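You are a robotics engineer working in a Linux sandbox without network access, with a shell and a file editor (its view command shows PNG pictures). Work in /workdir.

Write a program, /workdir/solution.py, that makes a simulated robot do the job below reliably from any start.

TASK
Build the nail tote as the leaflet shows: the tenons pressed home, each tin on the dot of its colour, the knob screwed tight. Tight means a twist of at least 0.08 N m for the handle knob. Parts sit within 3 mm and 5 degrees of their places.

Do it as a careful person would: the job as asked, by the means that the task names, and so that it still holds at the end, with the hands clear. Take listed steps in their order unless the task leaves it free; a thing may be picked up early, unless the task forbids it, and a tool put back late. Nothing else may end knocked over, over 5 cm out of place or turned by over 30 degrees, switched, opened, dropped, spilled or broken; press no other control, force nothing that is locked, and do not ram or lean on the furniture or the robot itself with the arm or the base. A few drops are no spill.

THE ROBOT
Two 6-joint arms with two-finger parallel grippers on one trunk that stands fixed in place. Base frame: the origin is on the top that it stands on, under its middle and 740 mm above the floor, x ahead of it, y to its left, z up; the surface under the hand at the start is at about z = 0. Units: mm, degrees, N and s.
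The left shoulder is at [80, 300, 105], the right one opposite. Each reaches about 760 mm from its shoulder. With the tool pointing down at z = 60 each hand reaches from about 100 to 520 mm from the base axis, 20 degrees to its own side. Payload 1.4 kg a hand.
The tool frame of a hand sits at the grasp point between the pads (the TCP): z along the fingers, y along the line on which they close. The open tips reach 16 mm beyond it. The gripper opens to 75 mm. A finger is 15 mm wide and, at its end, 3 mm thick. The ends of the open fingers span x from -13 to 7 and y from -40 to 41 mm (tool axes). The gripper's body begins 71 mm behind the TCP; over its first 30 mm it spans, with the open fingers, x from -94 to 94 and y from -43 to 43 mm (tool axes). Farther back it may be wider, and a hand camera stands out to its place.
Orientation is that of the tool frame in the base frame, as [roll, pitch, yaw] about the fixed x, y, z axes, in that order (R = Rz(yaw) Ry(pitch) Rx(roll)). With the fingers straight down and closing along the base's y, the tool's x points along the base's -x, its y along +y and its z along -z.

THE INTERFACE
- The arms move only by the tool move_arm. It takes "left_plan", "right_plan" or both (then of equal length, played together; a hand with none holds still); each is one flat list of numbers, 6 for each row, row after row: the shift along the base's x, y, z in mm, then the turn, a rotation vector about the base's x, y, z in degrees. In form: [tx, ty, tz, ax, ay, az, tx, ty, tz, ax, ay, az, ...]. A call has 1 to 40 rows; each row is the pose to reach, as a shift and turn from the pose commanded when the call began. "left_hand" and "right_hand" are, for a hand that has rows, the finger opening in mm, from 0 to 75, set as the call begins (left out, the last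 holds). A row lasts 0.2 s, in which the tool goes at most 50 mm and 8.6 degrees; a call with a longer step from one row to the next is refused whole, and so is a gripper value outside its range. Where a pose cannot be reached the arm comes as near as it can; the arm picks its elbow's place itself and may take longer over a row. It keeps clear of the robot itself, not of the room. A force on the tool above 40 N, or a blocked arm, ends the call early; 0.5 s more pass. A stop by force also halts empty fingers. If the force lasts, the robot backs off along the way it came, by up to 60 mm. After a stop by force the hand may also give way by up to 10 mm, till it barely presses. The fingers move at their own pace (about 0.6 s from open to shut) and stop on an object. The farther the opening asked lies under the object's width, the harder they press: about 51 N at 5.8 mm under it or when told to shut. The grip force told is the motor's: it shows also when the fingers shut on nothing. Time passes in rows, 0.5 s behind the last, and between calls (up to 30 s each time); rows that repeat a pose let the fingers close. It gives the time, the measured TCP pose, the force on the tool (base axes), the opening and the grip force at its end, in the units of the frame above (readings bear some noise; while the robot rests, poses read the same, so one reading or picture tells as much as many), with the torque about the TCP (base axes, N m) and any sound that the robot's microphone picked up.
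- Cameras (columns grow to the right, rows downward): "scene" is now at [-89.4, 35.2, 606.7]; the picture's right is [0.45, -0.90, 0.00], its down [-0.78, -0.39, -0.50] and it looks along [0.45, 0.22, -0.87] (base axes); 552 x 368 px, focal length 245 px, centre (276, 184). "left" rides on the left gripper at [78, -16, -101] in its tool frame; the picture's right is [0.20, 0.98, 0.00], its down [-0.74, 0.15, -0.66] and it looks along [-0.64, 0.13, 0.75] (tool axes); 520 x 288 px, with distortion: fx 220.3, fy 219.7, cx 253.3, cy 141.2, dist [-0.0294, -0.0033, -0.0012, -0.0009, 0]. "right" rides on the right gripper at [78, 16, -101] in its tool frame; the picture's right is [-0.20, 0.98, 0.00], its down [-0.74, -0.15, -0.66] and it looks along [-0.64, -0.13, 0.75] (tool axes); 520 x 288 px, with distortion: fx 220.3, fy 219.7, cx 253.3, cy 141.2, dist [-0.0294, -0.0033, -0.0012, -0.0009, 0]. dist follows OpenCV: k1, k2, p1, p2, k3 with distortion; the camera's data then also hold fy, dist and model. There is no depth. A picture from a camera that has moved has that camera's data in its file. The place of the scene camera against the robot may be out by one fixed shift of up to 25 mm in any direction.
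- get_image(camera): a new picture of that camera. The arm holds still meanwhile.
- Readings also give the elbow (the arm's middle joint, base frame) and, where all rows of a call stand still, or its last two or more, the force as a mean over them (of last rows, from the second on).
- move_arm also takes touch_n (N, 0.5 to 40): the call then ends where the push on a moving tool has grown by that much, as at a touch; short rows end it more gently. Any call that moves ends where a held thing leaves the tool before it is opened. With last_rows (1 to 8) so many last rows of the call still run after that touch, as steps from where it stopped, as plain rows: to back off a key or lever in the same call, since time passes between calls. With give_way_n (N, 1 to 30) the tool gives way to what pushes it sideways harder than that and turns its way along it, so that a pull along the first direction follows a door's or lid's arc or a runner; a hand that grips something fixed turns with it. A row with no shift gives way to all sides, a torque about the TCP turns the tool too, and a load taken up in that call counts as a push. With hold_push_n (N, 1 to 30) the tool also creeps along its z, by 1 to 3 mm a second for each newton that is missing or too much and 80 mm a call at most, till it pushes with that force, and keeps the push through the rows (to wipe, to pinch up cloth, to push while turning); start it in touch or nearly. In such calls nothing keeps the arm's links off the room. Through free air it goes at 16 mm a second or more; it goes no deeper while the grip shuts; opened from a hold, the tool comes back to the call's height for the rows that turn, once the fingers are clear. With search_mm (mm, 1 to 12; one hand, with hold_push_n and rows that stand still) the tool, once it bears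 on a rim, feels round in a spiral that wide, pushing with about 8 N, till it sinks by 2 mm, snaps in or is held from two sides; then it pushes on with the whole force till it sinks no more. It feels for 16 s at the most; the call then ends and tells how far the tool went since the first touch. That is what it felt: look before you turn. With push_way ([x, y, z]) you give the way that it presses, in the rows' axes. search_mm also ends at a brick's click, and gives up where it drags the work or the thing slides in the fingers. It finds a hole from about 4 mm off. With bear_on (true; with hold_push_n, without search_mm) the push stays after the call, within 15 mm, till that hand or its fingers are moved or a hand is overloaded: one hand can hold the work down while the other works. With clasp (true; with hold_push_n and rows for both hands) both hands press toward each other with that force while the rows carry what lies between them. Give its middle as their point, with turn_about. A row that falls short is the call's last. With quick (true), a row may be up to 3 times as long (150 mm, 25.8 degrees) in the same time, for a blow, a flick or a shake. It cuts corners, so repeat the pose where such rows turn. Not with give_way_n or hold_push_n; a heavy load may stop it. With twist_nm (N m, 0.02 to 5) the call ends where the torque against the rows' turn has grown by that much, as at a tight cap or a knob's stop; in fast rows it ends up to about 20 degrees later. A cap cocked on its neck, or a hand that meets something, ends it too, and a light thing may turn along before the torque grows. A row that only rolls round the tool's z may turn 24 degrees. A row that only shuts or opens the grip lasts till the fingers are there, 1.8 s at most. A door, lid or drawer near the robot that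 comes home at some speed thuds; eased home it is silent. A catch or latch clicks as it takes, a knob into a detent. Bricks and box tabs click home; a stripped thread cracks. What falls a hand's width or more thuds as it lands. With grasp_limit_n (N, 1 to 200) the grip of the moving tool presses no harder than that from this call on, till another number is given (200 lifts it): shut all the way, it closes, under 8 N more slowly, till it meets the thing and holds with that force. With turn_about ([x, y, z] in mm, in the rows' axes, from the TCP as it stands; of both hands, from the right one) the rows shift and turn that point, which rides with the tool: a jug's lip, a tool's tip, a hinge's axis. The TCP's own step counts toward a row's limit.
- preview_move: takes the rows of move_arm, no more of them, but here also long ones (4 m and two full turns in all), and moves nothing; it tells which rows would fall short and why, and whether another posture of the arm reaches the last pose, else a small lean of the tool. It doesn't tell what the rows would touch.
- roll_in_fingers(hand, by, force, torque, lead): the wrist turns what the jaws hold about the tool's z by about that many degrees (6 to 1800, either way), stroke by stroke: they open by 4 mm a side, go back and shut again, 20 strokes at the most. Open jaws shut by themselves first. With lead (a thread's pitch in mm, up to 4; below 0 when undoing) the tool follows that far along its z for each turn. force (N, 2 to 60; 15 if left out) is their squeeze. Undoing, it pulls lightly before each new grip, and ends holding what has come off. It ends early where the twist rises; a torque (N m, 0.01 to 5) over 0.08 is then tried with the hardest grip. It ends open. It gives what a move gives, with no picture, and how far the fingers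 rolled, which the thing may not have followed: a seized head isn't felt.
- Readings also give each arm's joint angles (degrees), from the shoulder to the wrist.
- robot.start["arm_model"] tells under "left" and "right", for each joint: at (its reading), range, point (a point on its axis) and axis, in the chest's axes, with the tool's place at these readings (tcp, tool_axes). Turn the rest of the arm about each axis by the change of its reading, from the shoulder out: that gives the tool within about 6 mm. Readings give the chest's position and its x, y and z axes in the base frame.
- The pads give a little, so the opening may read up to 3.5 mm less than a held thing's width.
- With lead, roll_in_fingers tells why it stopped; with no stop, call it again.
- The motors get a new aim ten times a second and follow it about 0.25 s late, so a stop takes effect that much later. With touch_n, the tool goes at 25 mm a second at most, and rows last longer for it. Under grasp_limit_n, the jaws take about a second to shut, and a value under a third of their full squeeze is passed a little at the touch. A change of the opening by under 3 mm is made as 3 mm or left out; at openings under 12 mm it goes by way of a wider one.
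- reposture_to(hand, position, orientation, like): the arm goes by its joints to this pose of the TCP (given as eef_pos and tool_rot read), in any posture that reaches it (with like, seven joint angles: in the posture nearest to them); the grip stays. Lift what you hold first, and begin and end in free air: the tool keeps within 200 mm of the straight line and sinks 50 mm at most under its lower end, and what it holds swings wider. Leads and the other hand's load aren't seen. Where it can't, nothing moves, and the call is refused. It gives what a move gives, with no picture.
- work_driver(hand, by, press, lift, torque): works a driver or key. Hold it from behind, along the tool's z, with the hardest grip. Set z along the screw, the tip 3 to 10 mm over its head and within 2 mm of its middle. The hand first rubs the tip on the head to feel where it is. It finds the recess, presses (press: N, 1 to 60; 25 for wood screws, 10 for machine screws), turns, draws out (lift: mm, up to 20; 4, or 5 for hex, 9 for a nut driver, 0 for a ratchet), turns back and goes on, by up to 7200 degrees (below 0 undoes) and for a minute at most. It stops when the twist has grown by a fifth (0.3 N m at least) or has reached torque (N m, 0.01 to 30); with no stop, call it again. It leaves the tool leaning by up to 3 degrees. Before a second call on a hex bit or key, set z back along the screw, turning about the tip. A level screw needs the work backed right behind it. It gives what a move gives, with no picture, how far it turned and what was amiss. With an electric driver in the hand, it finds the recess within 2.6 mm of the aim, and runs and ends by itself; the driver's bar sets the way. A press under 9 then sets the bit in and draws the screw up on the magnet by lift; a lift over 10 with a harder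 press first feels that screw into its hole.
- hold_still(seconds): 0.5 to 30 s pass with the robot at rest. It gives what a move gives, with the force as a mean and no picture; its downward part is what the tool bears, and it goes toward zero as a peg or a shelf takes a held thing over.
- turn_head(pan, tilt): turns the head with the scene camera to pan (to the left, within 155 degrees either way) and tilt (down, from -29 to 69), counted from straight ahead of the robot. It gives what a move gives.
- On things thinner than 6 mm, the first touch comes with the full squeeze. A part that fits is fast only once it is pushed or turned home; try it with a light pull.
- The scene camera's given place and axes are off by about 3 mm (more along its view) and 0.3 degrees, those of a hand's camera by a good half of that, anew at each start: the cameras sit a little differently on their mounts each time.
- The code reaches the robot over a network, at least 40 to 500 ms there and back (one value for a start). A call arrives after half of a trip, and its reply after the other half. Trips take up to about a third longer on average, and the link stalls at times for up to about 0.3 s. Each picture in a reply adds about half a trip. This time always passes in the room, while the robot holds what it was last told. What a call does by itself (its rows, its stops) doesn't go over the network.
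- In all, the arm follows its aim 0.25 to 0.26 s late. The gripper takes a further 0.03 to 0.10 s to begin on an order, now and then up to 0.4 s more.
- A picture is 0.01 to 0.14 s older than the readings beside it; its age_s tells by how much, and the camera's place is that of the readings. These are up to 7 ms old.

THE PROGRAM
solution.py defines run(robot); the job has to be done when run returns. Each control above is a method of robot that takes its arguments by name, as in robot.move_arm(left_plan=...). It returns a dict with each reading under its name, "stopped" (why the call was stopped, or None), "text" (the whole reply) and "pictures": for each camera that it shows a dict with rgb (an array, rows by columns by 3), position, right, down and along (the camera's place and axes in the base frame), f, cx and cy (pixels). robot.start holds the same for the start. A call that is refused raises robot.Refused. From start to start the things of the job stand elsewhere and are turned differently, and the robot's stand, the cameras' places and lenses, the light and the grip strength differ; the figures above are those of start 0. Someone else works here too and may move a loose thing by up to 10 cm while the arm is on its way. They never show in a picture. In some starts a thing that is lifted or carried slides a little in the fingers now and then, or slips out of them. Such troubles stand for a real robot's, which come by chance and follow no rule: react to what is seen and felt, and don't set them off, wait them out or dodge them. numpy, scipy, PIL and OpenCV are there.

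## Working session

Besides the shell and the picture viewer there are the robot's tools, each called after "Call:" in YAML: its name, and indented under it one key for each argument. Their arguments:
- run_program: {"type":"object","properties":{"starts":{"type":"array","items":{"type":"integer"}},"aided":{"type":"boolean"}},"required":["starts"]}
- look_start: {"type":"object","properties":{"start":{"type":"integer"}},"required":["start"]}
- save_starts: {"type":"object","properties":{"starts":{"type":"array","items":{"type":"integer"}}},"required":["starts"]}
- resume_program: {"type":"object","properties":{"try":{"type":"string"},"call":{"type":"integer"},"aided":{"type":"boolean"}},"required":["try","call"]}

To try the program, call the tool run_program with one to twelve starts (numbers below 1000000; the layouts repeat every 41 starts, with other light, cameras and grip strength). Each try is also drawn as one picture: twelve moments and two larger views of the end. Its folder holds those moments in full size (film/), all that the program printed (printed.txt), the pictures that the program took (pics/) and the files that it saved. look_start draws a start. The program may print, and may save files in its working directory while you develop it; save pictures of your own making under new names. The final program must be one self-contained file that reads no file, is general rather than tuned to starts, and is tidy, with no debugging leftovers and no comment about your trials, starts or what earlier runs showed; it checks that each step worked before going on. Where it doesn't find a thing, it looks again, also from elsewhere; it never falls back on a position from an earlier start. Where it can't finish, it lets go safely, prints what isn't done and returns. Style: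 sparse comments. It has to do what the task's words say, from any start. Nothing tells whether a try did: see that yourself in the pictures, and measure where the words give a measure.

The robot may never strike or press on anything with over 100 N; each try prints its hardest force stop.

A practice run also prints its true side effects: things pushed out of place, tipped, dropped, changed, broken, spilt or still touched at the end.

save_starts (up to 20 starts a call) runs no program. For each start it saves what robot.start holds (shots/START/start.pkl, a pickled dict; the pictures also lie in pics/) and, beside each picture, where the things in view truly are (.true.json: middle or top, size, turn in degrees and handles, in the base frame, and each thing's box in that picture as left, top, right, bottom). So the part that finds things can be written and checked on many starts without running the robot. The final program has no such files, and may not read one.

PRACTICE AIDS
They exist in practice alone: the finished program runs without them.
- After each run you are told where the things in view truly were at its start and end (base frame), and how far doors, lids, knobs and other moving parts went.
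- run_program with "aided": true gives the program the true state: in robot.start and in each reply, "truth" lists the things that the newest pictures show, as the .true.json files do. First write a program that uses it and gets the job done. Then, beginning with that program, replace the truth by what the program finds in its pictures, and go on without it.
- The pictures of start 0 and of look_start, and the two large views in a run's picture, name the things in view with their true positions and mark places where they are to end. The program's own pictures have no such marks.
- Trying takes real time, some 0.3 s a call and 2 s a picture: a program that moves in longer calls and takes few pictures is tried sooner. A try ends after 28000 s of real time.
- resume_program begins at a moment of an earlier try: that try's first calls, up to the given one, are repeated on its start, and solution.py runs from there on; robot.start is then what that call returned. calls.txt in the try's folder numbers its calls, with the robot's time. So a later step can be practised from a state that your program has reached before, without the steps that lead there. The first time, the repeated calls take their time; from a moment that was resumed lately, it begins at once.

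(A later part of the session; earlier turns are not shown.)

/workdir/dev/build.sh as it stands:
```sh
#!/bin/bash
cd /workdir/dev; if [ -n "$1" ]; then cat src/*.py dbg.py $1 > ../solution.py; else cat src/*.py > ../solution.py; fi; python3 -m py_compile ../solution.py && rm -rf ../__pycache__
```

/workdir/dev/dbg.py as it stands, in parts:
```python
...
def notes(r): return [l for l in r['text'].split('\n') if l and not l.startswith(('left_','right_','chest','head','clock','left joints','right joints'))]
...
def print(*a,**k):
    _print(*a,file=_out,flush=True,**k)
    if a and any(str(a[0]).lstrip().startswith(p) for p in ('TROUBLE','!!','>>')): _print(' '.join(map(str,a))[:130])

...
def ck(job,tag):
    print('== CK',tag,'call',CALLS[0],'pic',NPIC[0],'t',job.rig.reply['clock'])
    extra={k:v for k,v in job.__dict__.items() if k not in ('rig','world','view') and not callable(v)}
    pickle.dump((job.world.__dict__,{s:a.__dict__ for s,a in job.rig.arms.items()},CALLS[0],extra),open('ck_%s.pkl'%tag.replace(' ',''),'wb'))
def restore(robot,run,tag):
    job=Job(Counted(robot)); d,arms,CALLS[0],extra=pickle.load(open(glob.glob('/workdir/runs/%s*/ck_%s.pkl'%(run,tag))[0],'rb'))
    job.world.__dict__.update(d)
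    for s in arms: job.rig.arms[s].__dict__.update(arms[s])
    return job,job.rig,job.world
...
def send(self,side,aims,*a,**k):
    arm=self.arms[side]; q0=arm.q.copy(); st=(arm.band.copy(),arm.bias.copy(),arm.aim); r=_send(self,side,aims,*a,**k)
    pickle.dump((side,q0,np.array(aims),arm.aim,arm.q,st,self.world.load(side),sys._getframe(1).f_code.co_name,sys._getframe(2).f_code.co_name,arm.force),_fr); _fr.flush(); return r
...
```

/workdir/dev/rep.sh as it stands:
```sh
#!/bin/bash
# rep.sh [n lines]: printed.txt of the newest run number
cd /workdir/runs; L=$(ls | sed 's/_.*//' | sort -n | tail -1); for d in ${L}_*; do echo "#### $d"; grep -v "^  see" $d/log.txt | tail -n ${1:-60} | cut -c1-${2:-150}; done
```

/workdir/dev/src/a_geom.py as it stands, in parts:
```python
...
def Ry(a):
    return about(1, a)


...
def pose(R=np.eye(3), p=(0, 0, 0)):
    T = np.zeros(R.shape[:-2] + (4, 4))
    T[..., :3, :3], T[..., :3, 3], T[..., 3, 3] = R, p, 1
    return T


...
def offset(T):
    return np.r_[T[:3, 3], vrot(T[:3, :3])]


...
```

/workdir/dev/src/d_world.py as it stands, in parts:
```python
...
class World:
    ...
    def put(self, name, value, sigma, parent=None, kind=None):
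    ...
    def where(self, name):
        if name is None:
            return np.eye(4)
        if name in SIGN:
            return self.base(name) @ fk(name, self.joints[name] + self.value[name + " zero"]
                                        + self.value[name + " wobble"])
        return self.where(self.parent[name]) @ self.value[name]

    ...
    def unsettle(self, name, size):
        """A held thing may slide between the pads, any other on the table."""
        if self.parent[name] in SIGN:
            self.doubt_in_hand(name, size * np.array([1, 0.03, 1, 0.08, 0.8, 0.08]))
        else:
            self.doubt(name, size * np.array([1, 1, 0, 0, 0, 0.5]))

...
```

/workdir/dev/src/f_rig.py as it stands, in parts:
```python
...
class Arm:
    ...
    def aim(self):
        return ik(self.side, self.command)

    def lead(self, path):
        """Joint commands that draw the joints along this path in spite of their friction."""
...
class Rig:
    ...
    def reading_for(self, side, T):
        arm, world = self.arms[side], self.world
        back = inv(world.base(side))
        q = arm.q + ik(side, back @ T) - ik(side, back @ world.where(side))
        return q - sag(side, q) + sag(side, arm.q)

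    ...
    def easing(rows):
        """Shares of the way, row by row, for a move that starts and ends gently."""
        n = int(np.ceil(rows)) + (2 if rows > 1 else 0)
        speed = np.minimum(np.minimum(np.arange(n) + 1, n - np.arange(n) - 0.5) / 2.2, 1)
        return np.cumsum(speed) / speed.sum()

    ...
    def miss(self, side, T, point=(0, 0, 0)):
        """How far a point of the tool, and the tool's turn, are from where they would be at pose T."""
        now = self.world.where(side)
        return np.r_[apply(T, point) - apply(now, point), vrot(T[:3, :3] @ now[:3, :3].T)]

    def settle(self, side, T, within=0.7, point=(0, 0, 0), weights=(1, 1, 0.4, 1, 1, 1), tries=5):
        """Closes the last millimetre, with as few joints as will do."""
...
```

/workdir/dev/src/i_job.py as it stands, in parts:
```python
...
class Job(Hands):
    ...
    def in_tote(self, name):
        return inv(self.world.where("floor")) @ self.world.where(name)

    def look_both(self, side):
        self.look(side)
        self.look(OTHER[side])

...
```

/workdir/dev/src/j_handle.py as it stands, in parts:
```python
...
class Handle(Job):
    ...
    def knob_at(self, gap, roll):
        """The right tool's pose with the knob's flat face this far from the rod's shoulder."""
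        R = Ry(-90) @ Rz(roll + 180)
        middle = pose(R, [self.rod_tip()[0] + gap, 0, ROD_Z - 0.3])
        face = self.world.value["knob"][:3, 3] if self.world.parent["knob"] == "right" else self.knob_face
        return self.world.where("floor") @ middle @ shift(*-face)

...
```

```bash
cd /workdir/dev
cat > ex14.py <<'E'
@guarded
def run(robot):
    global Job
    Job=Handle
    job,rig,w=restore(robot,'036_start9','engaged'); arm=rig.arms['right']
    job.knob_face=w.value['knob'][:3,3]
    w.put('knob',pose(Ry(90),[108,0,130]),[.3,.3,2,0,0,0],'floor')
    ax=w.where('floor')[:3,0]
    for k in range(26):
        path=[rig.reading_for('right',job.knob_at(0,a)) for a in 105-120*rig.easing(15)]
        rig.send('right',[arm.aim]*2+arm.lead(path),44)
        w.unsettle('floor',.5); job.look_both('right')
        rig.settle('right',job.knob_at(0,-15),1.2,job.knob_face,(1,.5,1,.4,.05,.4),2)
        path=[rig.reading_for('right',job.knob_at(0,a)) for a in -15+120*rig.easing(16)]
        try: rig.send('right',[arm.aim]*3+arm.lead(path),0,twist_nm=0.2); s=''
        except Trouble as e: s=str(e)
        print(k,'q %.1f lag %.2f'%(arm.q[5],arm.aim[5]-arm.q[5]),'tq',np.array(rig.reply['right_ft_torque'])@ax*100//1,np.array(rig.reply['left_ft_torque'])@ax*100//1,arm.force,rig.miss('right',job.knob_at(0,105),job.knob_face)[:3],'knob',job.in_tote('knob')[0,3].round(1),'rod',offset(job.in_tote('rod'))[3].round(1),s,notes(rig.reply))
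        if s:
            ck(job,'seat'); break
E
./build.sh ex14.py
```

```text
(no output)
```

Call:
resume_program:
  try: "036_start9"
  call: 657

```text
start 9: the program ran to its end; ended at 1169 s after 100 calls; force stops 0; side effects: nt rod is still touched; nt knob is still touched; picture: runs/037_start9/film.png
truly, at the start (base frame, mm): tote floor middle [255.0, 212.0, 7.0], turned 176.0 degrees; long divider middle [435.0, 140.0, 24.0], turned -90.0 degrees; tote side middle [475.0, 140.0, 24.0], turned -90.0 degrees; tote side middle [515.0, 140.0, 24.0], turned -90.0 degrees; red nail tin middle [322.0, 13.0, 29.0], turned -73.0 degrees; yellow nail tin middle [212.0, 55.0, 29.0], turned -165.0 degrees; blue nail tin middle [121.0, 58.0, 29.0], turned -111.0 degrees; white nail tin middle [490.0, -157.0, 29.0], turned 117.0 degrees; black nail tin middle [374.0, -199.0, 29.0], turned -70.0 degrees; orange nail tin middle [363.0, -95.0, 29.0], turned -61.0 degrees; handle rod middle [459.0, 390.0, 22.0], turned 0.0 degrees; cross divider middle [310.0, 347.0, 30.0], turned -90.0 degrees; cross divider middle [310.0, 389.0, 30.0], turned -90.0 degrees; tote end middle [310.0, 431.0, 87.0], turned -90.0 degrees; tote end middle [310.0, 473.0, 87.0], turned -90.0 degrees; handle knob middle [412.0, 13.0, 11.0], turned 34.0 degrees
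truly, at the end (base frame, mm): tote floor middle [259.0, 87.0, 7.0], turned -88.0 degrees; long divider middle [259.0, 87.0, 34.0], turned -88.0 degrees; tote side middle [317.0, 89.0, 34.0], turned -88.0 degrees; tote side middle [201.0, 85.0, 34.0], turned -88.0 degrees; red nail tin middle [228.0, 147.0, 43.0], turned 19.0 degrees; yellow nail tin middle [229.0, 87.0, 43.0], turned -101.0 degrees; blue nail tin middle [233.0, 25.0, 43.0], turned -94.0 degrees; white nail tin middle [286.0, 149.0, 43.0], turned 148.0 degrees; black nail tin middle [287.0, 85.0, 43.0], turned -38.0 degrees; orange nail tin middle [291.0, 25.0, 43.0], turned -28.0 degrees; handle rod middle [259.0, 88.0, 144.0], turned -177.0 degrees; cross divider middle [258.0, 118.0, 28.0], turned -88.0 degrees; cross divider middle [260.0, 56.0, 28.0], turned -88.0 degrees; tote end middle [263.0, -9.0, 85.0], turned -88.0 degrees; tote end middle [255.0, 183.0, 85.0], turned -88.0 degrees; handle knob middle [265.0, -26.0, 144.0], turned -177.0 degrees
  !! t=1169 stopped in row 7 (right hand): the torque grew by the amount asked; the commanded pose is now the measured one ['stopp
```

```bash
cd /workdir/dev; ./rep.sh 30 320
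```

```text
#### 037_start9
0 q 106.8 lag 2.21 tq 15.0 -4.0 [ 0.3  2.  -0.1] [-1.1  1.7  0.2] knob 108.0 rod 12.0  []
1 q 106.8 lag 1.94 tq -2.0 -5.0 [0.2 2.7 3. ] [ 3.2  1.5 -0.5] knob 108.0 rod 12.0  []
2 q 107.6 lag 1.40 tq 6.0 -3.0 [0.7 3.  2.3] [-1.7  0.8  0.5] knob 108.0 rod 11.9  []
3 q 107.2 lag 1.54 tq -1.0 -8.0 [-0.4  3.1  2.8] [-0.1 -0.3  0.4] knob 108.0 rod 11.9  []
4 q 107.0 lag 2.05 tq 7.0 -6.0 [ 0.5  4.  -0.1] [-2.3  0.6  0.6] knob 108.0 rod 11.8  []
5 q 106.9 lag 1.87 tq 1.0 -4.0 [0.4 4.2 3.2] [-1.9 -0.1  0.9] knob 108.0 rod 11.8  []
6 q 107.0 lag 1.75 tq 4.0 -4.0 [0.8 2.7 2. ] [-1.   1.   0.5] knob 108.0 rod 11.8  []
7 q 107.3 lag 1.74 tq 1.0 -6.0 [-0.3  4.1  2. ] [-1.2 -0.2  0.3] knob 108.0 rod 11.8  []
8 q 107.6 lag 1.49 tq 1.0 -5.0 [0.4 3.6 2.5] [ 0.8 -0.4 -0.4] knob 108.0 rod 11.8  []
9 q 107.6 lag 1.16 tq -2.0 -5.0 [0.2 4.2 3.3] [ 0.1 -0.6  0.6] knob 108.0 rod 11.7  []
10 q 107.9 lag 1.18 tq 6.0 2.0 [0.4 2.5 2.3] [-1.   0.2  0.5] knob 108.0 rod 11.7  []
11 q 107.6 lag 1.26 tq 5.0 -6.0 [1.1 3.5 1. ] [-2.5 -0.1  0.8] knob 108.0 rod 11.7  []
12 q 107.2 lag 1.94 tq 1.0 -3.0 [0.9 4.3 1.6] [-0.7 -0.2  0.1] knob 108.0 rod 11.7  []
13 q 107.4 lag 1.41 tq -1.0 -6.0 [-0.4  3.6  3.4] [ 0.8  0.7 -0.3] knob 108.0 rod 11.7  []
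14 q 107.0 lag 1.89 tq 0.0 -3.0 [0.7 4.  2.3] [1.1 0.1 0. ] knob 108.0 rod 11.7  []
15 q 107.9 lag 1.26 tq 2.0 -8.0 [0.8 4.4 1.4] [-0.9 -0.4  1. ] knob 108.0 rod 11.6  []
16 q 108.2 lag 0.98 tq 1.0 -5.0 [0.8 3.5 2.4] [0.5 0.4 0. ] knob 108.0 rod 11.6  []
17 q 105.8 lag 3.42 tq 33.0 -31.0 [0.2 4.1 0.3] [-1.7 -0.5  0.5] knob 108.0 rod 11.5  []
  !! t=1169 stopped in row 7 (right hand): the torque grew by the amount asked; the commanded pose is now the measured one ['stopped in row 7 (right hand): the torque grew by the amount asked; the commanded pose is now the measured one']
18 q -4.1 lag 0.00 tq -21.0 18.0 [0.5 1.3 0.5] [-1.5  1.2  0.7] knob 108.0 rod 11.5 stopped in row 7 (right hand): the torque grew by the amount asked; the commanded pose is now the measured one ['stopped in row 7 (right hand): the torque grew by the amount asked; the commanded pose is now the measured one']
== CK seat call 757 pic 38 t 1169.2
```

```bash
cd /workdir/dev; wc -l src/*.py dbg.py ex12.py ex14.py; cat src/a_geom.py src/b_shapes.py
```

```text
  181 src/a_geom.py
  148 src/b_shapes.py
  123 src/c_vision.py
  234 src/d_world.py
  136 src/e_room.py
  237 src/f_rig.py
  109 src/g_find.py
  241 src/h_hands.py
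  198 src/i_job.py
  102 src/j_handle.py
    0 src/k_run.py
   87 dbg.py
   37 ex12.py
   19 ex14.py
 1852 total
"""Builds the nail tote: floor, cross dividers, ends, long divider, sides, tins, rod, knob.

Lengths are in mm, angles in degrees, poses are 4 x 4 matrices in the base frame.
"""
import contextlib
import itertools

import cv2
import numpy as np


# ---------------------------------------------------------------- geometry

UP = np.array([0.0, 0.0, 1.0])


def rotv(v):
    return cv2.Rodrigues(np.radians(np.asarray(v, float)))[0]


def vrot(R):
    v = np.array([R[2, 1] - R[1, 2], R[0, 2] - R[2, 0], R[1, 0] - R[0, 1]]) / 2
    s, c = np.linalg.norm(v), (np.trace(R) - 1) / 2
    if s < 1e-6:
        return np.degrees(v if c > 0 else cv2.Rodrigues(R)[0].ravel())
    return np.degrees(v * np.arctan2(s, c) / s)


def about(axis, angle):
    a, i, j = np.radians(angle), (axis + 1) % 3, (axis + 2) % 3
    R = np.zeros(np.shape(a) + (3, 3))
    R[..., axis, axis] = 1
    R[..., i, i] = R[..., j, j] = np.cos(a)
    R[..., j, i] = np.sin(a)
    R[..., i, j] = -R[..., j, i]
    return R


def Rx(a):
    return about(0, a)


def Ry(a):
    return about(1, a)


def Rz(a):
    return about(2, a)


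def pose(R=np.eye(3), p=(0, 0, 0)):
    T = np.zeros(R.shape[:-2] + (4, 4))
    T[..., :3, :3], T[..., :3, 3], T[..., 3, 3] = R, p, 1
    return T


def shift(x, y, z):
    return pose(p=(x, y, z))


def back_turn(R):
    return np.swapaxes(R, -1, -2)


def inv(T):
    R = back_turn(T[..., :3, :3])
    return pose(R, -(R @ T[..., :3, 3:])[..., 0])


def nudge(v):
    return pose(rotv(v[3:]), v[:3])


def offset(T):
    return np.r_[T[:3, 3], vrot(T[:3, :3])]


def apply(T, P):
    return np.asarray(P, float) @ T[:3, :3].T + T[:3, 3]


def norm(v):
    return np.linalg.norm(v, axis=-1)


def unit(v):
    return v / np.maximum(norm(v), 1e-9)[..., None]


def wrap(a, period=360):
    return (a + period / 2) % period - period / 2


def heading(v):
    return np.degrees(np.arctan2(v[..., 1], v[..., 0]))


def blend(A, B, t):
    turn = rotv(t * vrot(B[:3, :3] @ A[:3, :3].T))
    return pose(turn @ A[:3, :3], A[:3, 3] + t * (B[:3, 3] - A[:3, 3]))


def down(yaw=0.0, tilt=0.0):
    """Fingers down, the camera looking toward yaw; tilt swings the fingers that way."""
    return Rz(yaw) @ Ry(-tilt) @ np.diag([-1.0, 1.0, -1.0])


# ---------------------------------------------------------------- arm kinematics

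SIGN, OTHER = {"left": 1, "right": -1}, {"left": "right", "right": "left"}
UPPER_ARM, FOREARM, FOREARM_BEND, WRIST = 264.0, 252.2, 13.78, 74.0
HAND = np.array([44.0, 0.0, 165.7])
LIMITS = np.array([[-148, 173], [-88, 118], [24, 175], [-88, 88], [2, 178], [-118, 118]], float)


def arm_base(side):
    return np.array([60.0, 300.0 * SIGN[side], 105.0])


def links(side, q):
    """The tool's pose, and the places of shoulder, elbow and both wrist joints."""
    s, q = SIGN[side], np.moveaxis(q, -1, 0)
    A = Rz(-s * q[0])
    shoulder = arm_base(side) + A[..., 0] * 20
    elbow = shoulder + (A @ Ry(q[1]))[..., 2] * UPPER_ARM
    wrist = elbow + (A @ Ry(q[1] + q[2] - FOREARM_BEND))[..., 2] * FOREARM
    B = A @ Ry(q[1] + q[2] + q[3])
    knuckle = wrist + B[..., 2] * WRIST
    R = B @ Rx(-s * (q[4] - 90)) @ Rz(-s * q[5])
    return pose(R, knuckle + R @ HAND), (shoulder, elbow, wrist, knuckle)


def fk(side, q):
    return links(side, q)[0]


def ik(side, T):
    """Joint angles for a tool pose; the elbow comes out straight where the pose is too far."""
    s, R = SIGN[side], T[..., :3, :3]
    w = T[..., :3, 3] - R @ HAND - arm_base(side)
    swing = heading(w)
    R = Rz(-swing) @ R
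    pitch = (heading(R[..., ::-2, 2]) + 60) % 360 - 60
    bend = np.degrees(np.arcsin(np.clip(-R[..., 1, 2], -1, 1)))
    u = np.stack([w[..., 2], norm(w[..., :2]) - 20], -1) - Ry(pitch)[..., ::-2, 2] * WRIST
    e = np.arccos(np.clip((norm(u) ** 2 - UPPER_ARM ** 2 - FOREARM ** 2) / (2 * UPPER_ARM * FOREARM), -1, 1))
    q1 = heading(u) - np.degrees(np.arctan2(FOREARM * np.sin(e), UPPER_ARM + FOREARM * np.cos(e)))
    q2 = np.degrees(e) + FOREARM_BEND
    roll = heading((Rx(-bend) @ Ry(-pitch) @ R)[..., 0])
    return np.stack([-s * swing, q1, q2, pitch - q1 - q2, 90 - s * bend, -s * roll], -1)


def slack(q):
    """Degrees left to the nearest joint limit; a straight elbow and a wrist over the arm's base count as limits too."""
    pitches = np.radians(np.cumsum(q[..., 1:4], -1) - [0, FOREARM_BEND, 0])
    outreach = 20 + np.sin(pitches) @ [UPPER_ARM, FOREARM, WRIST]
    spare = np.minimum((q - LIMITS[:, 0]) * [1, 1, 0.4, 1, 1, 1], LIMITS[:, 1] - q).min(-1)
    return np.minimum(spare, (outreach - 90) / 5)


def jacobian(side, q):
    """Shift (mm) and turn (degrees) of the TCP, in base axes, for each degree of each joint."""
    T, (shoulder, elbow, wrist, knuckle) = links(side, q)
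    s = SIGN[side]
    B = Rz(-s * q[0]) @ Ry(q[1] + q[2] + q[3])
    axes = np.array([[0, 0, -s], B[:, 1], B[:, 1], B[:, 1], -s * B[:, 0], -s * T[:3, 2]])
    points = np.array([arm_base(side), shoulder, elbow, wrist, knuckle, knuckle])
    return np.vstack([np.radians(np.cross(axes, T[:3, 3] - points)).T, axes.T])


def sag(side, q):
    """How far the links bend under their own weight, joint by joint."""
    T, (shoulder, elbow, wrist, knuckle) = links(side, q)
    B = Rz(-SIGN[side] * q[0]) @ Ry(q[1] + q[2] + q[3])
    at = np.array([(shoulder + elbow) / 2, (elbow + wrist) / 2, (wrist + knuckle) / 2, knuckle + 60 * T[:3, 2]])
    weight = np.array([13.0, 10.0, 4.4, 10.0])
    joints = zip((shoulder, elbow, wrist, knuckle), (B[:, 1],) * 3 + (-SIGN[side] * B[:, 0],))
    torque = [weight[k:] @ (at[k:] - p) @ [a[1], -a[0], 0] / 1000 for k, (p, a) in enumerate(joints)]
    return np.r_[0, np.array([0.04, 0.05, 0.14, 0.12]) * torque, 0]


# ---------------------------------------------------------------- the parts

class Solid:
    """A body made from a flat outline, in its own frame, with points along its edges.

    An edge of kind 0 shows only as a silhouette, 1 is a crease, 2 a flat mark. The faces that meet there have
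    the normals n1, n2 and reach as far as w1, w2.
    """

    def __init__(self, frame, box, loops, edges):
        self.frame, self.back, self.box = frame, inv(frame), np.array(box, float)
        self.corner = np.min(loops[0], 0) - 20
        mask = np.zeros(np.ceil((np.max(loops[0], 0) + 20 - self.corner) * 2).astype(int)[::-1], np.uint8)
        for k, loop in enumerate(loops):
            cv2.fillPoly(mask, [np.round((loop - self.corner) * 32).astype(np.int32)], int(k == 0), shift=4)
        self.field = (cv2.distanceTransform(1 - mask, cv2.DIST_L2, 5) - cv2.distanceTransform(mask, cv2.DIST_L2, 5)) / 2
        rows = []
        for a, b, *faces, kind in edges:
            length = norm(b - a)
            n = max(1, round(length / 2.5))
            rows += [np.r_[a + (b - a) * (k + 0.5) / n, unit(b - a), np.ravel(faces), kind, length / n] for k in range(n)]
        rows = np.array(rows)
        self.points, self.kind, self.step = apply(frame, rows[:, :3]), rows[:, 18], rows[:, 19]
        self.way, self.n1, self.n2, self.w1, self.w2 = (rows[:, k:k + 3] @ frame[:3, :3].T for k in range(3, 18, 3))
        self.corners = apply(frame, list(itertools.product(*self.box.T)))
        ticks = (np.linspace(a, b, int((b - a) / 18) + 2) for a, b in self.box.T)
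        grid = apply(frame, list(itertools.product(*ticks)))
        self.bulk = np.r_[grid[self.distance(grid) < 1], self.points[::len(self.points) // 43 + 1]]

    def flat_distance(self, P):
        cell = (P - self.corner) * 2
        inside = np.clip(cell, 0, np.array(self.field.shape[::-1]) - 1)
        index = np.round(inside).astype(int)
        return self.field[index[..., 1], index[..., 0]] + 0.4 * norm(cell - inside)

    def hides(self, eye, P):
        """Which of the points the body hides from the eye."""
        ray, out = unit(P - eye), np.zeros(len(P), bool)
        way = ray @ self.frame[:3, :3]
        t = (self.box[:, None] - apply(self.back, eye)) / np.where(abs(way) < 1e-9, 1e-9, way)
        t0, t1 = np.maximum(t.min(0).max(1), 0), np.minimum(t.max(0).min(1), norm(P - eye) - 1)
        i = np.flatnonzero(t0 < t1)
        if len(i):
            t = t0[i, None] + (t1 - t0)[i, None] * np.linspace(0.03, 0.97, 14)
            out[i] = (self.distance(eye + ray[i, None] * t[..., None]) < -1).any(1)
        return out


class Prism(Solid):
    """An outline drawn out along z."""

    def __init__(self, outline, low, high, frame=np.eye(4), holes=(), marks=()):
        loops, edges = [np.array(outline, float), *(hole[::-1] for hole in holes)], []
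        for loop in loops:
            for a, b, c in self.runs(loop):
                n1, n2 = np.cross(unit(b - a), UP), np.cross(unit(c - b), UP)
                edges += [(a + z * UP, b + z * UP, n1, s * UP, s * (low - high) * UP, -15 * n1, 1)
                          for z, s in ((low, -1), (high, 1))]
                edges.append((b + low * UP, b + high * UP, n1, n2, a - b, c - b, n1 @ n2 < 0.8))
        edges += [(a + high * UP, b + high * UP, UP, UP, UP, UP, 2) for loop in marks for a, b, _ in self.runs(loop)]
        super().__init__(frame, [[*loops[0].min(0), low], [*loops[0].max(0), high]], loops, edges)

    @staticmethod
    def runs(loop):
        loop = np.c_[loop, np.zeros(len(loop))]
        return zip(loop, np.roll(loop, -1, 0), np.roll(loop, -2, 0))

    def distance(self, P):
        P = apply(self.back, P)
        flat, tall = self.flat_distance(P[..., :2]), np.maximum(self.box[0, 2] - P[..., 2], P[..., 2] - self.box[1, 2])
        return np.where((flat > 0) & (tall > 0), np.hypot(flat, tall), np.maximum(flat, tall))


class Lathe(Solid):
    """A profile of (radius, z) turned about z; where it runs straight through a point, that ring is a mark."""

    def __init__(self, profile, frame=np.eye(4)):
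        profile, edges = np.array(profile, float), []
        line = np.insert(profile, 1, 0, 1)
        before, after = Rz(-4.5), Rz(4.5)
        for a, b, c in zip(line, line[1:], line[2:]):
            n1, n2 = np.cross([0, 1, 0], unit(b - a)), np.cross([0, 1, 0], unit(c - b))
            kind = 2 if n1 @ n2 > 0.999 else n1 @ n2 < 0.6
            facet = [(before @ b, after @ b, n1, n2, a - b, c - b, kind)]
            facet += [(after @ b, after @ c, n2, after @ after @ n2, UP, UP, 0)] * int(c[0] > 0)
            edges += [(*(np.array(edge[:6]) @ R), edge[6]) for edge in facet for R in Rz(np.arange(0, 360, 9))]
        (radius, high), low = profile.max(0), profile[:, 1].min()
        super().__init__(frame, [[-radius, -radius, low], [radius, radius, high]],
                         [np.r_[profile, profile[::-1] * [-1, 1]]], edges)

    def distance(self, P):
        P = apply(self.back, P)
        return self.flat_distance(np.stack([norm(P[..., :2]), P[..., 2]], -1))


def circle(r, x=0.0, y=0.0, n=40):
    a = np.arange(n) * 2 * np.pi / n
    return np.c_[x + r * np.cos(a), y + r * np.sin(a)]


def rectangle(w, h, x=0.0, y=0.0):
    return np.array([[-w, -h], [w, -h], [w, h], [-w, h]]) / 2 + [x, y]


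def block(length, width, low, high):
    return Prism(rectangle(length, width), low, high)


def panel(half, thickness, holes=()):
    """An upright board, x along it and z up, from the right half of its outline."""
    outline = list(half) + [(-x, z) for x, z in half[::-1]]
    return Prism(outline, -thickness / 2, thickness / 2, pose(Rx(90)), holes)


def notch(x, width, mouth, way=1):
    a, b = x - way * width / 2, x + way * width / 2
    return [(a, mouth), (a, 20), (b, 20), (b, mouth)]


# The tote's own frame lies in the middle of the floor's top face, with x toward the knob.
FLOOR_TOP, CROSS_X, END_X, SIDE_Y, ROD_Z = 14.0, 31.0, 96.0, 58.0, 130.0
TIN_RADIUS, TIN_HEIGHT = 20.0, 58.0
DOTS = {"white": (-62.5, 29), "black": (0, 29), "orange": (62.5, 29),
        "red": (-62.5, -29), "yellow": (0, -29), "blue": (62.5, -29)}
SLOTS = [rectangle(width, 60, s * x) for x, width in ((CROSS_X, 8), (END_X, 12)) for s in (-1, 1)]
FOOT = [(30, -12), (30, 0), (72, 0), (72, 40)] + notch(SIDE_Y, 8.8, 40, -1)
SHAPES = {
    "floor": Prism(rectangle(235.5, 149.5), -FLOOR_TOP, 0, marks=[circle(11, *at, n=24) for at in DOTS.values()] + SLOTS),
    "cross": panel(FOOT + [(4.3, 40), (4.3, 20)], 8),
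    "end": panel(FOOT + [(46, 40), (23, 120), (20, 144), (9, 154)], 12, [circle(8.5, 0, ROD_Z, 24)]),
    "long": panel(notch(CROSS_X, 8.8, 0) + [(89, 0), (89, 40)], 8),
    "side": panel(notch(CROSS_X, 8.8, 0) + notch(END_X, 12.8, 0) + [(115, 0), (115, 40)], 8),
    "rod": Lathe([(0, -113), (13, -113), (13, -103), (8, -103), (8, 102), (7, 103), (3.6, 103), (3.6, 111), (0, 113)],
                 pose(Ry(90))),
    "tin": Lathe([(0, 0), *((TIN_RADIUS, z) for z in (0, 10, 34.5, TIN_HEIGHT)), (0, TIN_HEIGHT)]),
    "knob": Lathe([(0, 0), (14, 0), (14, 12), (13.2, 15), (11.4, 17.6), (8.4, 19.9), (4.5, 21.4), (0, 22)]),
}

# The racks and the leaflet stand together, in a frame at the middle of the long divider's rack.
RACKED = {"long": pose(Rz(-90), [0, 0, 4]), "side 1": pose(Rz(-90), [40, 0, 4]), "side 2": pose(Rz(-90), [80, 0, 4]),
          "cross 1": shift(-125, 207, 16), "cross 2": shift(-125, 249, 16), "end 1": shift(-125, 291, 16),
          "end 2": shift(-125, 333, 16), "rod": pose(Rz(-90), [24, 250, 22])}
FIXTURES = [("rails", block(122, 160, 0, 20), shift(40, 0, 0)), ("rails", block(100, 170, 0, 20), shift(-125, 270, 0)),
            ("cradle", panel([(55, 3), (55, 22), (65, 22), (65, 0)], 28), pose(Rz(90), [24, 255, 0])),
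            ("other kit", block(40, 230, 0, 30), shift(10, -450, 0)),
            ("other kit", block(260, 300, 0, 50), shift(-10, -660, 0))]
FIXTURES += [("board", block(40, width, 0, 320), pose(Ry(22), [134, y, -8]))
             for y, width in ((15, 430), (-565, 440), (600, 440))]
```

```bash
cd /workdir/dev; cat src/c_vision.py src/d_world.py
```

```text
# ---------------------------------------------------------------- pictures

class View:
    """One picture, with its lens and the camera's pose as it was read."""

    def __init__(self, camera, picture):
        self.camera, self.rgb = camera, np.ascontiguousarray(picture["rgb"])
        self.height, self.width = self.rgb.shape[:2]
        u, _, v = np.linalg.svd(np.array([picture[k] for k in ("right", "down", "along")], float).T)
        self.read = pose(u @ v, picture["position"])
        self.focal = np.array([picture["f"], picture.get("fy", picture["f"])], float)
        self.centre = np.array([picture["cx"], picture["cy"]]) - 0.5
        self.lens = np.array(picture.get("dist", np.zeros(5)), float)
        self.image = self.rgb.astype(np.float32)
        self.image *= np.clip(150 / max(np.percentile(self.image.max(2), 60), 1), 0.8, 2.5)
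        self.free = np.zeros((self.height, self.width), np.uint8)
        self.free[3:-3, 3:-3] = 1
        self.slopes = {}

    def pixel(self, P):
        xy = P[..., :2] / np.maximum(P[..., 2:], 1.0)
        x, y = xy[..., 0], xy[..., 1]
        k1, k2, p1, p2 = self.lens[:4]
        r = np.minimum(x * x + y * y, 2.6)
        gain = 1 + r * (k1 + r * k2)
        bent = [x * gain + 2 * p1 * x * y + p2 * (r + 2 * x * x), y * gain + 2 * p2 * x * y + p1 * (r + 2 * y * y)]
        return np.stack(bent, -1) * self.focal + self.centre

    def ray(self, uv):
        uv = np.asarray(uv, float)
        P = np.concatenate([(uv - self.centre) / self.focal, np.ones(uv.shape[:-1] + (1,))], -1)
        for _ in range(5):
            P[..., :2] += (uv - self.pixel(P)) / self.focal
        return P

    @staticmethod
    def sample(image, uv):
        grid = uv.reshape(len(uv), -1, 2).astype(np.float32)
        out = cv2.remap(image, grid[..., 0], grid[..., 1], cv2.INTER_LINEAR, borderMode=cv2.BORDER_CONSTANT)
        return out.reshape(uv.shape[:-1] + image.shape[2:])

    def mask(self, P):
        """Leaves out what lies behind the hull of these points, given in the camera's axes."""
        if P[:, 2].max() > 15:
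            uv = self.pixel(np.maximum(P, [-np.inf, -np.inf, 15]))
            hull = cv2.convexHull(np.round(np.clip(uv, -3000, 3000)).astype(np.int32))
            cv2.fillConvexPoly(self.free, hull, 0)
            cv2.polylines(self.free, [hull], True, 0, 7)

    def edges(self, uv, normal, reach):
        """Places and strengths of the colour steps along each normal."""
        s = np.arange(-reach - 1, reach + 1.01, 0.5)
        line = uv[:, None] + normal[:, None] * s[:, None]
        across = normal[:, None, ::-1] * [-1, 1]
        profile = sum(self.sample(self.image, line + k * across) for k in (-1, 0, 1)) / 3
        step = norm(profile[:, 2:] - profile[:, :-2])
        a, b, c = step[:, :-2], step[:, 1:-1], step[:, 2:]
        peak = (b > a) & (b >= c) & (b > 7)
        place = s[2:-2] + peak * 0.25 * (a - c) / np.minimum(a - 2 * b + c, -1e-6)
        return place, peak * np.minimum(b / 35, 1)

    def edginess(self, uv, normal, blur):
        """From 0 to 1: how plainly an edge with this normal runs near each pixel."""
        if blur not in self.slopes:
            smooth = cv2.GaussianBlur(self.image, (0, 0), 0.7)
            gx, gy = (cv2.Sobel(smooth, cv2.CV_32F, k, 1 - k) / 8 for k in (1, 0))
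            xx, xy, yy = (gx * gx).sum(2), (gx * gy).sum(2), (gy * gy).sum(2)
            field = np.dstack([xx - yy, 2 * xy]) / (xx + yy + 150)[..., None] * self.free[..., None]
            self.slopes[blur] = cv2.GaussianBlur(field, (0, 0), blur)
        f = self.sample(self.slopes[blur], uv)
        nx, ny = normal[..., 0], normal[..., 1]
        return f[..., 0] * (nx * nx - ny * ny) + f[..., 1] * 2 * nx * ny


def gripper_hulls(opening):
    """Corner points of both fingers and of the gripper's body, in the tool frame."""
    finger = np.array([[6, 0, 16], [-7, 0, 16], [6, 3, 16], [-7, 3, 16], [7, 0, -66], [7, 26, -66], [7, 21, -44],
                       [-45, 0, -30], [-60, 0, -66], [-60, 20, -66]]) + [0, opening / 2, 0]
    body = [[x, y, z] for x in (-94, 8) for y in (-50, 50) for z in (-62, -85)]
    return [finger, finger * [1, -1, 1], np.array(body, float)]


class FingerOutline:
    """The silhouette of a hand's fingers in its own camera, at the tool's pose T."""

    LINES = [([6.3, 3.1, 13], [6.2, 6.15, -4], 7), ([6.45, 9.05, -16], [6.5, 18.2, -38], 10),
             ([-9.6, -0.25, 10], [-36.5, 1.3, -20], 14), ([5.5, 0.5, 16.1], [5.5, 2.5, 16.1], 2)]

    def __init__(self, opening, T):
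        rows = []
        for (a, b, n), s in itertools.product(self.LINES, (1, -1)):
            a, b = ((np.array(p) + [0, opening / 2, 0]) * [1, s, 1] for p in (a, b))
            rows += [np.r_[a + (b - a) * t, a + (b - a) * (t + 0.01)] for t in (np.arange(n) + 1) / (n + 1)]
        rows = np.array(rows)
        self.points, self.ahead, self.weight = apply(T, rows[:, :3]), apply(T, rows[:, 3:]), np.ones(len(rows))


class Outline:
    """The edge points of a shape that a camera can see, in the camera's axes."""

    def __init__(self, view, shape, T, blockers):
        look = inv(T)[:3, 3] - shape.points
        front1, front2 = (look * shape.n1).sum(1) > 0, (look * shape.n2).sum(1) > 0
        i = np.flatnonzero((front1 != front2) | (front1 & front2 & (shape.kind > 0)))
        P = apply(T, shape.points[i])
        ahead = P + shape.way[i] @ T[:3, :3].T * 0.2
        uv = view.pixel(P)
        along = view.pixel(ahead) - uv
        normal = unit(along)[:, ::-1] * [-1, 1]
        spans = [abs(((view.pixel(P + w[i] @ T[:3, :3].T) - uv) * normal).sum(1)) for w in (shape.w1, shape.w2)]
        crease = front1[i] & front2[i] & (shape.kind[i] == 1)
        weight = np.minimum(norm(along) * 5 * shape.step[i] / 3, 1) * np.where(crease, 0.6, 1)
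        keep = (P[:, 2] > 25) & ~(crease & (np.minimum(*spans) < 2.5)) & (weight > 0.05)
        rows = np.c_[P, ahead, weight][keep & (uv > 0).all(1) & (uv < [view.width, view.height]).all(1)]
        if len(rows):
            rows = rows[view.sample(view.free, view.pixel(rows[:, :3])) > 0]
        for solid, frame in blockers:
            if len(rows):
                back = inv(frame)
                rows = rows[~solid.hides(back[:3, 3], apply(back, rows[:, :3]))]
        self.points, self.ahead, self.weight = rows[:, :3], rows[:, 3:6], rows[:, 6]


# ---------------------------------------------------------------- what is known

class World:
    """A Kalman filter over the poses of all things and the errors of arms and cameras.

    Each node has six unknowns. A thing's pose is kept in the frame of its parent: the table (None),
    the floor of the tote, or the hand that holds it.
    """

    PLAY = np.array([0.2, 0.05, 0.0, 0.04, 0.13, 0.15])
    WOBBLE = np.array([0.15, 0.12, 0.12, 0.15, 0.2, 0.2])

    def __init__(self):
        self.index, self.P = {}, np.zeros((0, 0))
        self.value, self.parent, self.kind = {}, {}, {}
        self.joints, self.opening, self.mount = {}, {}, {}
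        self.put("head", np.eye(4), [11, 11, 11, 0, 0, 0])
        self.put("scene", np.eye(4), [2, 2, 4, 0.35, 0.35, 0.35])
        for side in SIGN:
            self.put(side + " base", np.eye(4), [10, 6, 3, 0.9, 0.9, 0.5])
            self.put(side + " camera", np.eye(4), [1.3, 1.3, 2.3, 0.15, 0.15, 0.15])
            self.put(side + " zero", np.zeros(6), [0.8, 0.8, 1.2, 2.2, 1.8, 1.8])
            self.put(side + " wobble", np.zeros(6), self.WOBBLE)

    def put(self, name, value, sigma, parent=None, kind=None):
        if name not in self.index:
            self.index[name] = slice(len(self.P), len(self.P) + 6)
            self.P = np.pad(self.P, (0, 6))
        i = self.index[name]
        self.P[i], self.P[:, i] = 0, 0
        self.value[name], self.parent[name] = value, parent
        self.doubt(name, sigma)
        if kind:
            self.kind[name] = kind

    def doubt(self, name, sigma):
        i = self.index[name]
        self.P[i, i] += np.diag(np.square(sigma)) + 1e-6 * np.eye(6)

    def doubt_in_hand(self, name, sigma):
        """Adds doubt along and about the axes of the tool that holds the thing."""
        i, T = self.index[name], self.value[name]
        A = np.array([offset(inv(T) @ nudge(0.01 * e) @ T) / 0.01 for e in np.eye(6)]).T * sigma
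        self.P[i, i] += A @ A.T

    def hang(self, name, parent, sigma, T=None):
        T = self.where(name) if T is None else T
        self.put(name, inv(self.where(parent)) @ T, sigma, parent)

    def solids(self):
        things = [(name, SHAPES[kind], self.where(name)) for name, kind in self.kind.items()]
        return things + [(name, solid, self.where("racks") @ T) for name, solid, T in FIXTURES if "racks" in self.index]

    def load(self, side):
        return next((name for name in self.kind if self.parent[name] == side), None)

    def arm_moved(self, side, q, lag, opening):
        """New joint readings: the part of the error that belongs to one posture fades."""
        joints = q + sag(side, q) - self.PLAY * np.tanh(3 * lag)
        if side in self.joints:
            moved = abs(joints - self.joints[side])
            keep = np.exp(-np.minimum(moved, 0.5) / 2 - moved.max() / 25)
            i = self.index[side + " wobble"]
            self.P[i] *= keep[:, None]
            self.P[:, i] *= keep
            self.doubt(side + " wobble", self.WOBBLE * np.sqrt(1 - keep ** 2))
            self.value[side + " wobble"] = self.value[side + " wobble"] * keep
        self.joints[side], self.opening[side] = joints, opening

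    def base(self, side):
        at = shift(*arm_base(side))
        return at @ self.value[side + " base"] @ inv(at)

    def where(self, name):
        if name is None:
            return np.eye(4)
        if name in SIGN:
            return self.base(name) @ fk(name, self.joints[name] + self.value[name + " zero"]
                                        + self.value[name + " wobble"])
        return self.where(self.parent[name]) @ self.value[name]

    def eye(self, view):
        if view.camera == "scene":
            return self.value["head"] @ view.read @ self.value["scene"]
        return self.where(view.camera) @ self.mount[view.camera] @ self.value[view.camera + " camera"]

    def chain(self, name):
        if name in SIGN:
            return [name + " base", name + " zero", name + " wobble"]
        return [name] + self.chain(self.parent[name]) if name else []

    def correct(self, name, d):
        v = self.value[name]
        self.value[name] = v + d if v.ndim == 1 else v @ nudge(d)

    def slope(self, nodes, function):
        """How a pose, given by function, shifts and turns for each unknown."""
        A, back = np.zeros((6, len(self.P))), inv(function())
        for name in set(nodes):
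            kept = self.value[name]
            for k in range(6):
                self.correct(name, np.eye(6)[k] * 0.01)
                A[:, self.index[name].start + k] = offset(function() @ back) / 0.01
                self.value[name] = kept
        return A

    def spread(self, name, frame):
        """The standard errors of a thing's pose against another, along its own axes."""
        A = self.slope(self.chain(name) + self.chain(frame), lambda: inv(self.where(name)) @ self.where(frame))
        return np.sqrt(np.diag(A @ self.P @ A.T))

    def outlines(self, view, names):
        back = inv(self.eye(view))
        blockers = [(solid, back @ T) for _, solid, T in self.solids()]
        return {name: Outline(view, SHAPES[self.kind[name]], back @ self.where(name), blockers) for name in names}

    def observe(self, view, names, surprises=()):
        """Fits the edges of these things to the picture. Returns, for each, the share that matched.

        A surprise is a thing that may have moved more than the filter expects; it has to earn its place.
        """
        seen = {k: o for k, o in self.outlines(view, names).items() if o.weight.sum() > 6}
        if not seen:
            return {}
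        calm, fits = self.P, [EdgeFit(self, view, seen)]
        for name in surprises:
            moved = [k for k in seen if name in self.chain(k)]
            if moved:
                self.P = calm.copy()
                self.unsettle(name, 5.0)
                fits.append(EdgeFit(self, view, seen))
                fits[-1].score -= 5 + 0.04 * sum(seen[k].weight.sum() for k in moved)
        self.P = calm
        return self.accept(max(fits, key=lambda fit: fit.score), 0.3)

    def unsettle(self, name, size):
        """A held thing may slide between the pads, any other on the table."""
        if self.parent[name] in SIGN:
            self.doubt_in_hand(name, size * np.array([1, 0.03, 1, 0.08, 0.8, 0.08]))
        else:
            self.doubt(name, size * np.array([1, 1, 0, 0, 0, 0.5]))

    def observe_fingers(self, view):
        """Finds how a hand's camera sits on its mount. The view must not be masked yet."""
        side = view.camera
        fingers = FingerOutline(self.opening[side], inv(self.eye(view)) @ self.where(side))
        return self.accept(EdgeFit(self, view, {side: fingers}), 0.4)

    def accept(self, fit, least):
        if fit.cover < least:
            return {}
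        for name, i in self.index.items():
            self.correct(name, fit.root[i] @ fit.z)
        P = fit.P - fit.root @ (np.eye(len(fit.z)) - np.linalg.inv(fit.H)) @ fit.root.T
        self.P = (P + P.T) / 2
        return fit.shares


class EdgeFit:
    """Moves the outlines of some things onto the edges of one picture, as far as the filter allows."""

    def __init__(self, world, view, seen):
        self.view, self.P = view, world.P
        own = ["head", "scene"] if view.camera == "scene" else world.chain(view.camera) + [view.camera + " camera"]
        A = np.vstack([world.slope(own + world.chain(k), lambda k=k: inv(world.eye(view)) @ world.where(k))
                       for k in seen])
        variance, axes = np.linalg.eigh(A @ world.P @ A.T)
        use = variance > 1e-7
        self.root = world.P @ A.T @ axes[:, use] / np.sqrt(variance[use])
        self.moves = (A @ self.root).reshape(len(seen), 6, -1)
        self.owner = np.concatenate([np.full(len(o.weight), k) for k, o in enumerate(seen.values())])
        self.points, self.ahead, self.weight = (np.concatenate([getattr(o, field) for o in seen.values()])
                                                for field in ("points", "ahead", "weight"))
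        starts, reach = self.guesses()
        self.score, self.z, match, self.H = max((self.descend(z, reach) for z in starts), key=lambda r: r[0])
        self.cover = np.average(match, weights=self.weight)
        self.shares = {name: np.average(match[self.owner == k], weights=self.weight[self.owner == k])
                       for k, name in enumerate(seen)}

    def project(self, z):
        """Pixels, edge normals and the pixels' slopes against z."""
        P, Q = self.points.copy(), self.ahead.copy()
        for k, move in enumerate(self.moves):
            i, T = self.owner == k, nudge(move @ z)
            P[i], Q[i] = apply(T, P[i]), apply(T, Q[i])
        uv = self.view.pixel(P)
        normal = unit(self.view.pixel(Q) - uv)[:, ::-1] * [-1, 1]
        D = np.stack([self.view.pixel(P + 0.1 * e) - uv for e in np.eye(3)], -1) / 0.1
        D = np.concatenate([D, np.radians(np.cross(P[:, None], D))], -1)
        return uv, normal, D @ self.moves[self.owner]

    def guesses(self):
        """Starting points: a grid along the least certain directions, best matches first."""
        uv, normal, D = self.project(np.zeros(self.root.shape[1]))
        J = (D * normal[..., None]).sum(1)
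        variance, axes = np.linalg.eigh(J.T @ (J * self.weight[:, None]) / self.weight.sum())
        size = np.sqrt(np.maximum(variance[::-1], 0))
        wide = min(int((size > 1.2).sum()), 3)
        out = [np.zeros(len(size))]
        if wide:
            step = max(1.5, np.prod(6 * size[:wide] / 3500 ** (1 / wide)) ** (1 / wide))
            ticks = [np.arange(-np.ceil(3 * s / step), np.ceil(3 * s / step) + 1) * step / s for s in size[:wide]]
            grid = np.array(list(itertools.product(*ticks)))
            grid = grid[norm(grid) < 3.8]
            Z = grid @ axes[:, ::-1][:, :wide].T
            i = np.unique(np.searchsorted(np.cumsum(self.weight), np.linspace(0, self.weight.sum() - 0.01, 300)))
            rest = norm(size[wide:])
            blur = float(np.clip(round(max(step / 1.5, rest)), 1, 4))
            score = self.view.edginess(uv[i] + np.einsum("nak,gk->gna", D[i], Z), normal[i], blur).mean(1)
            score -= 0.002 * norm(grid) ** 2
            for _ in range(4):
                k = score.argmax()
                out.append(Z[k])
                score[norm((grid - grid[k]) * size[:wide]) < 2.2 * step] = -9
            return out, float(np.clip(2 * max(step, rest) + 1, 3, 10))
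        return out, float(np.clip(3 * norm(size), 2, 5))

    def descend(self, z, reach):
        for reach in [r for r in (reach, reach / 1.6, reach / 2.5) if r > 1.7] + [1.5, 1.2]:
            uv, normal, D = self.project(z)
            J = (D * normal[..., None]).sum(1)
            place, strength = self.view.edges(uv, normal, np.ceil(reach) + 1)
            strength *= self.view.sample(self.view.free, uv)[:, None]
            start, rows = z, np.arange(len(uv))
            for _ in range(3):
                miss = place - (J @ (z - start))[:, None]
                match = strength / (1 + (miss / (0.6 * reach)) ** 2) ** 2
                k = match.argmax(1)
                w = match[rows, k] * self.weight * 2.5 / max(1.0, reach / 1.5) ** 2
                H = J.T @ (J * w[:, None]) + np.eye(len(z))
                z = z + np.linalg.solve(H, J.T @ (w * miss[rows, k]) - z)
        return match[rows, k] @ self.weight - 0.4 * z @ z, z, match[rows, k], H
```

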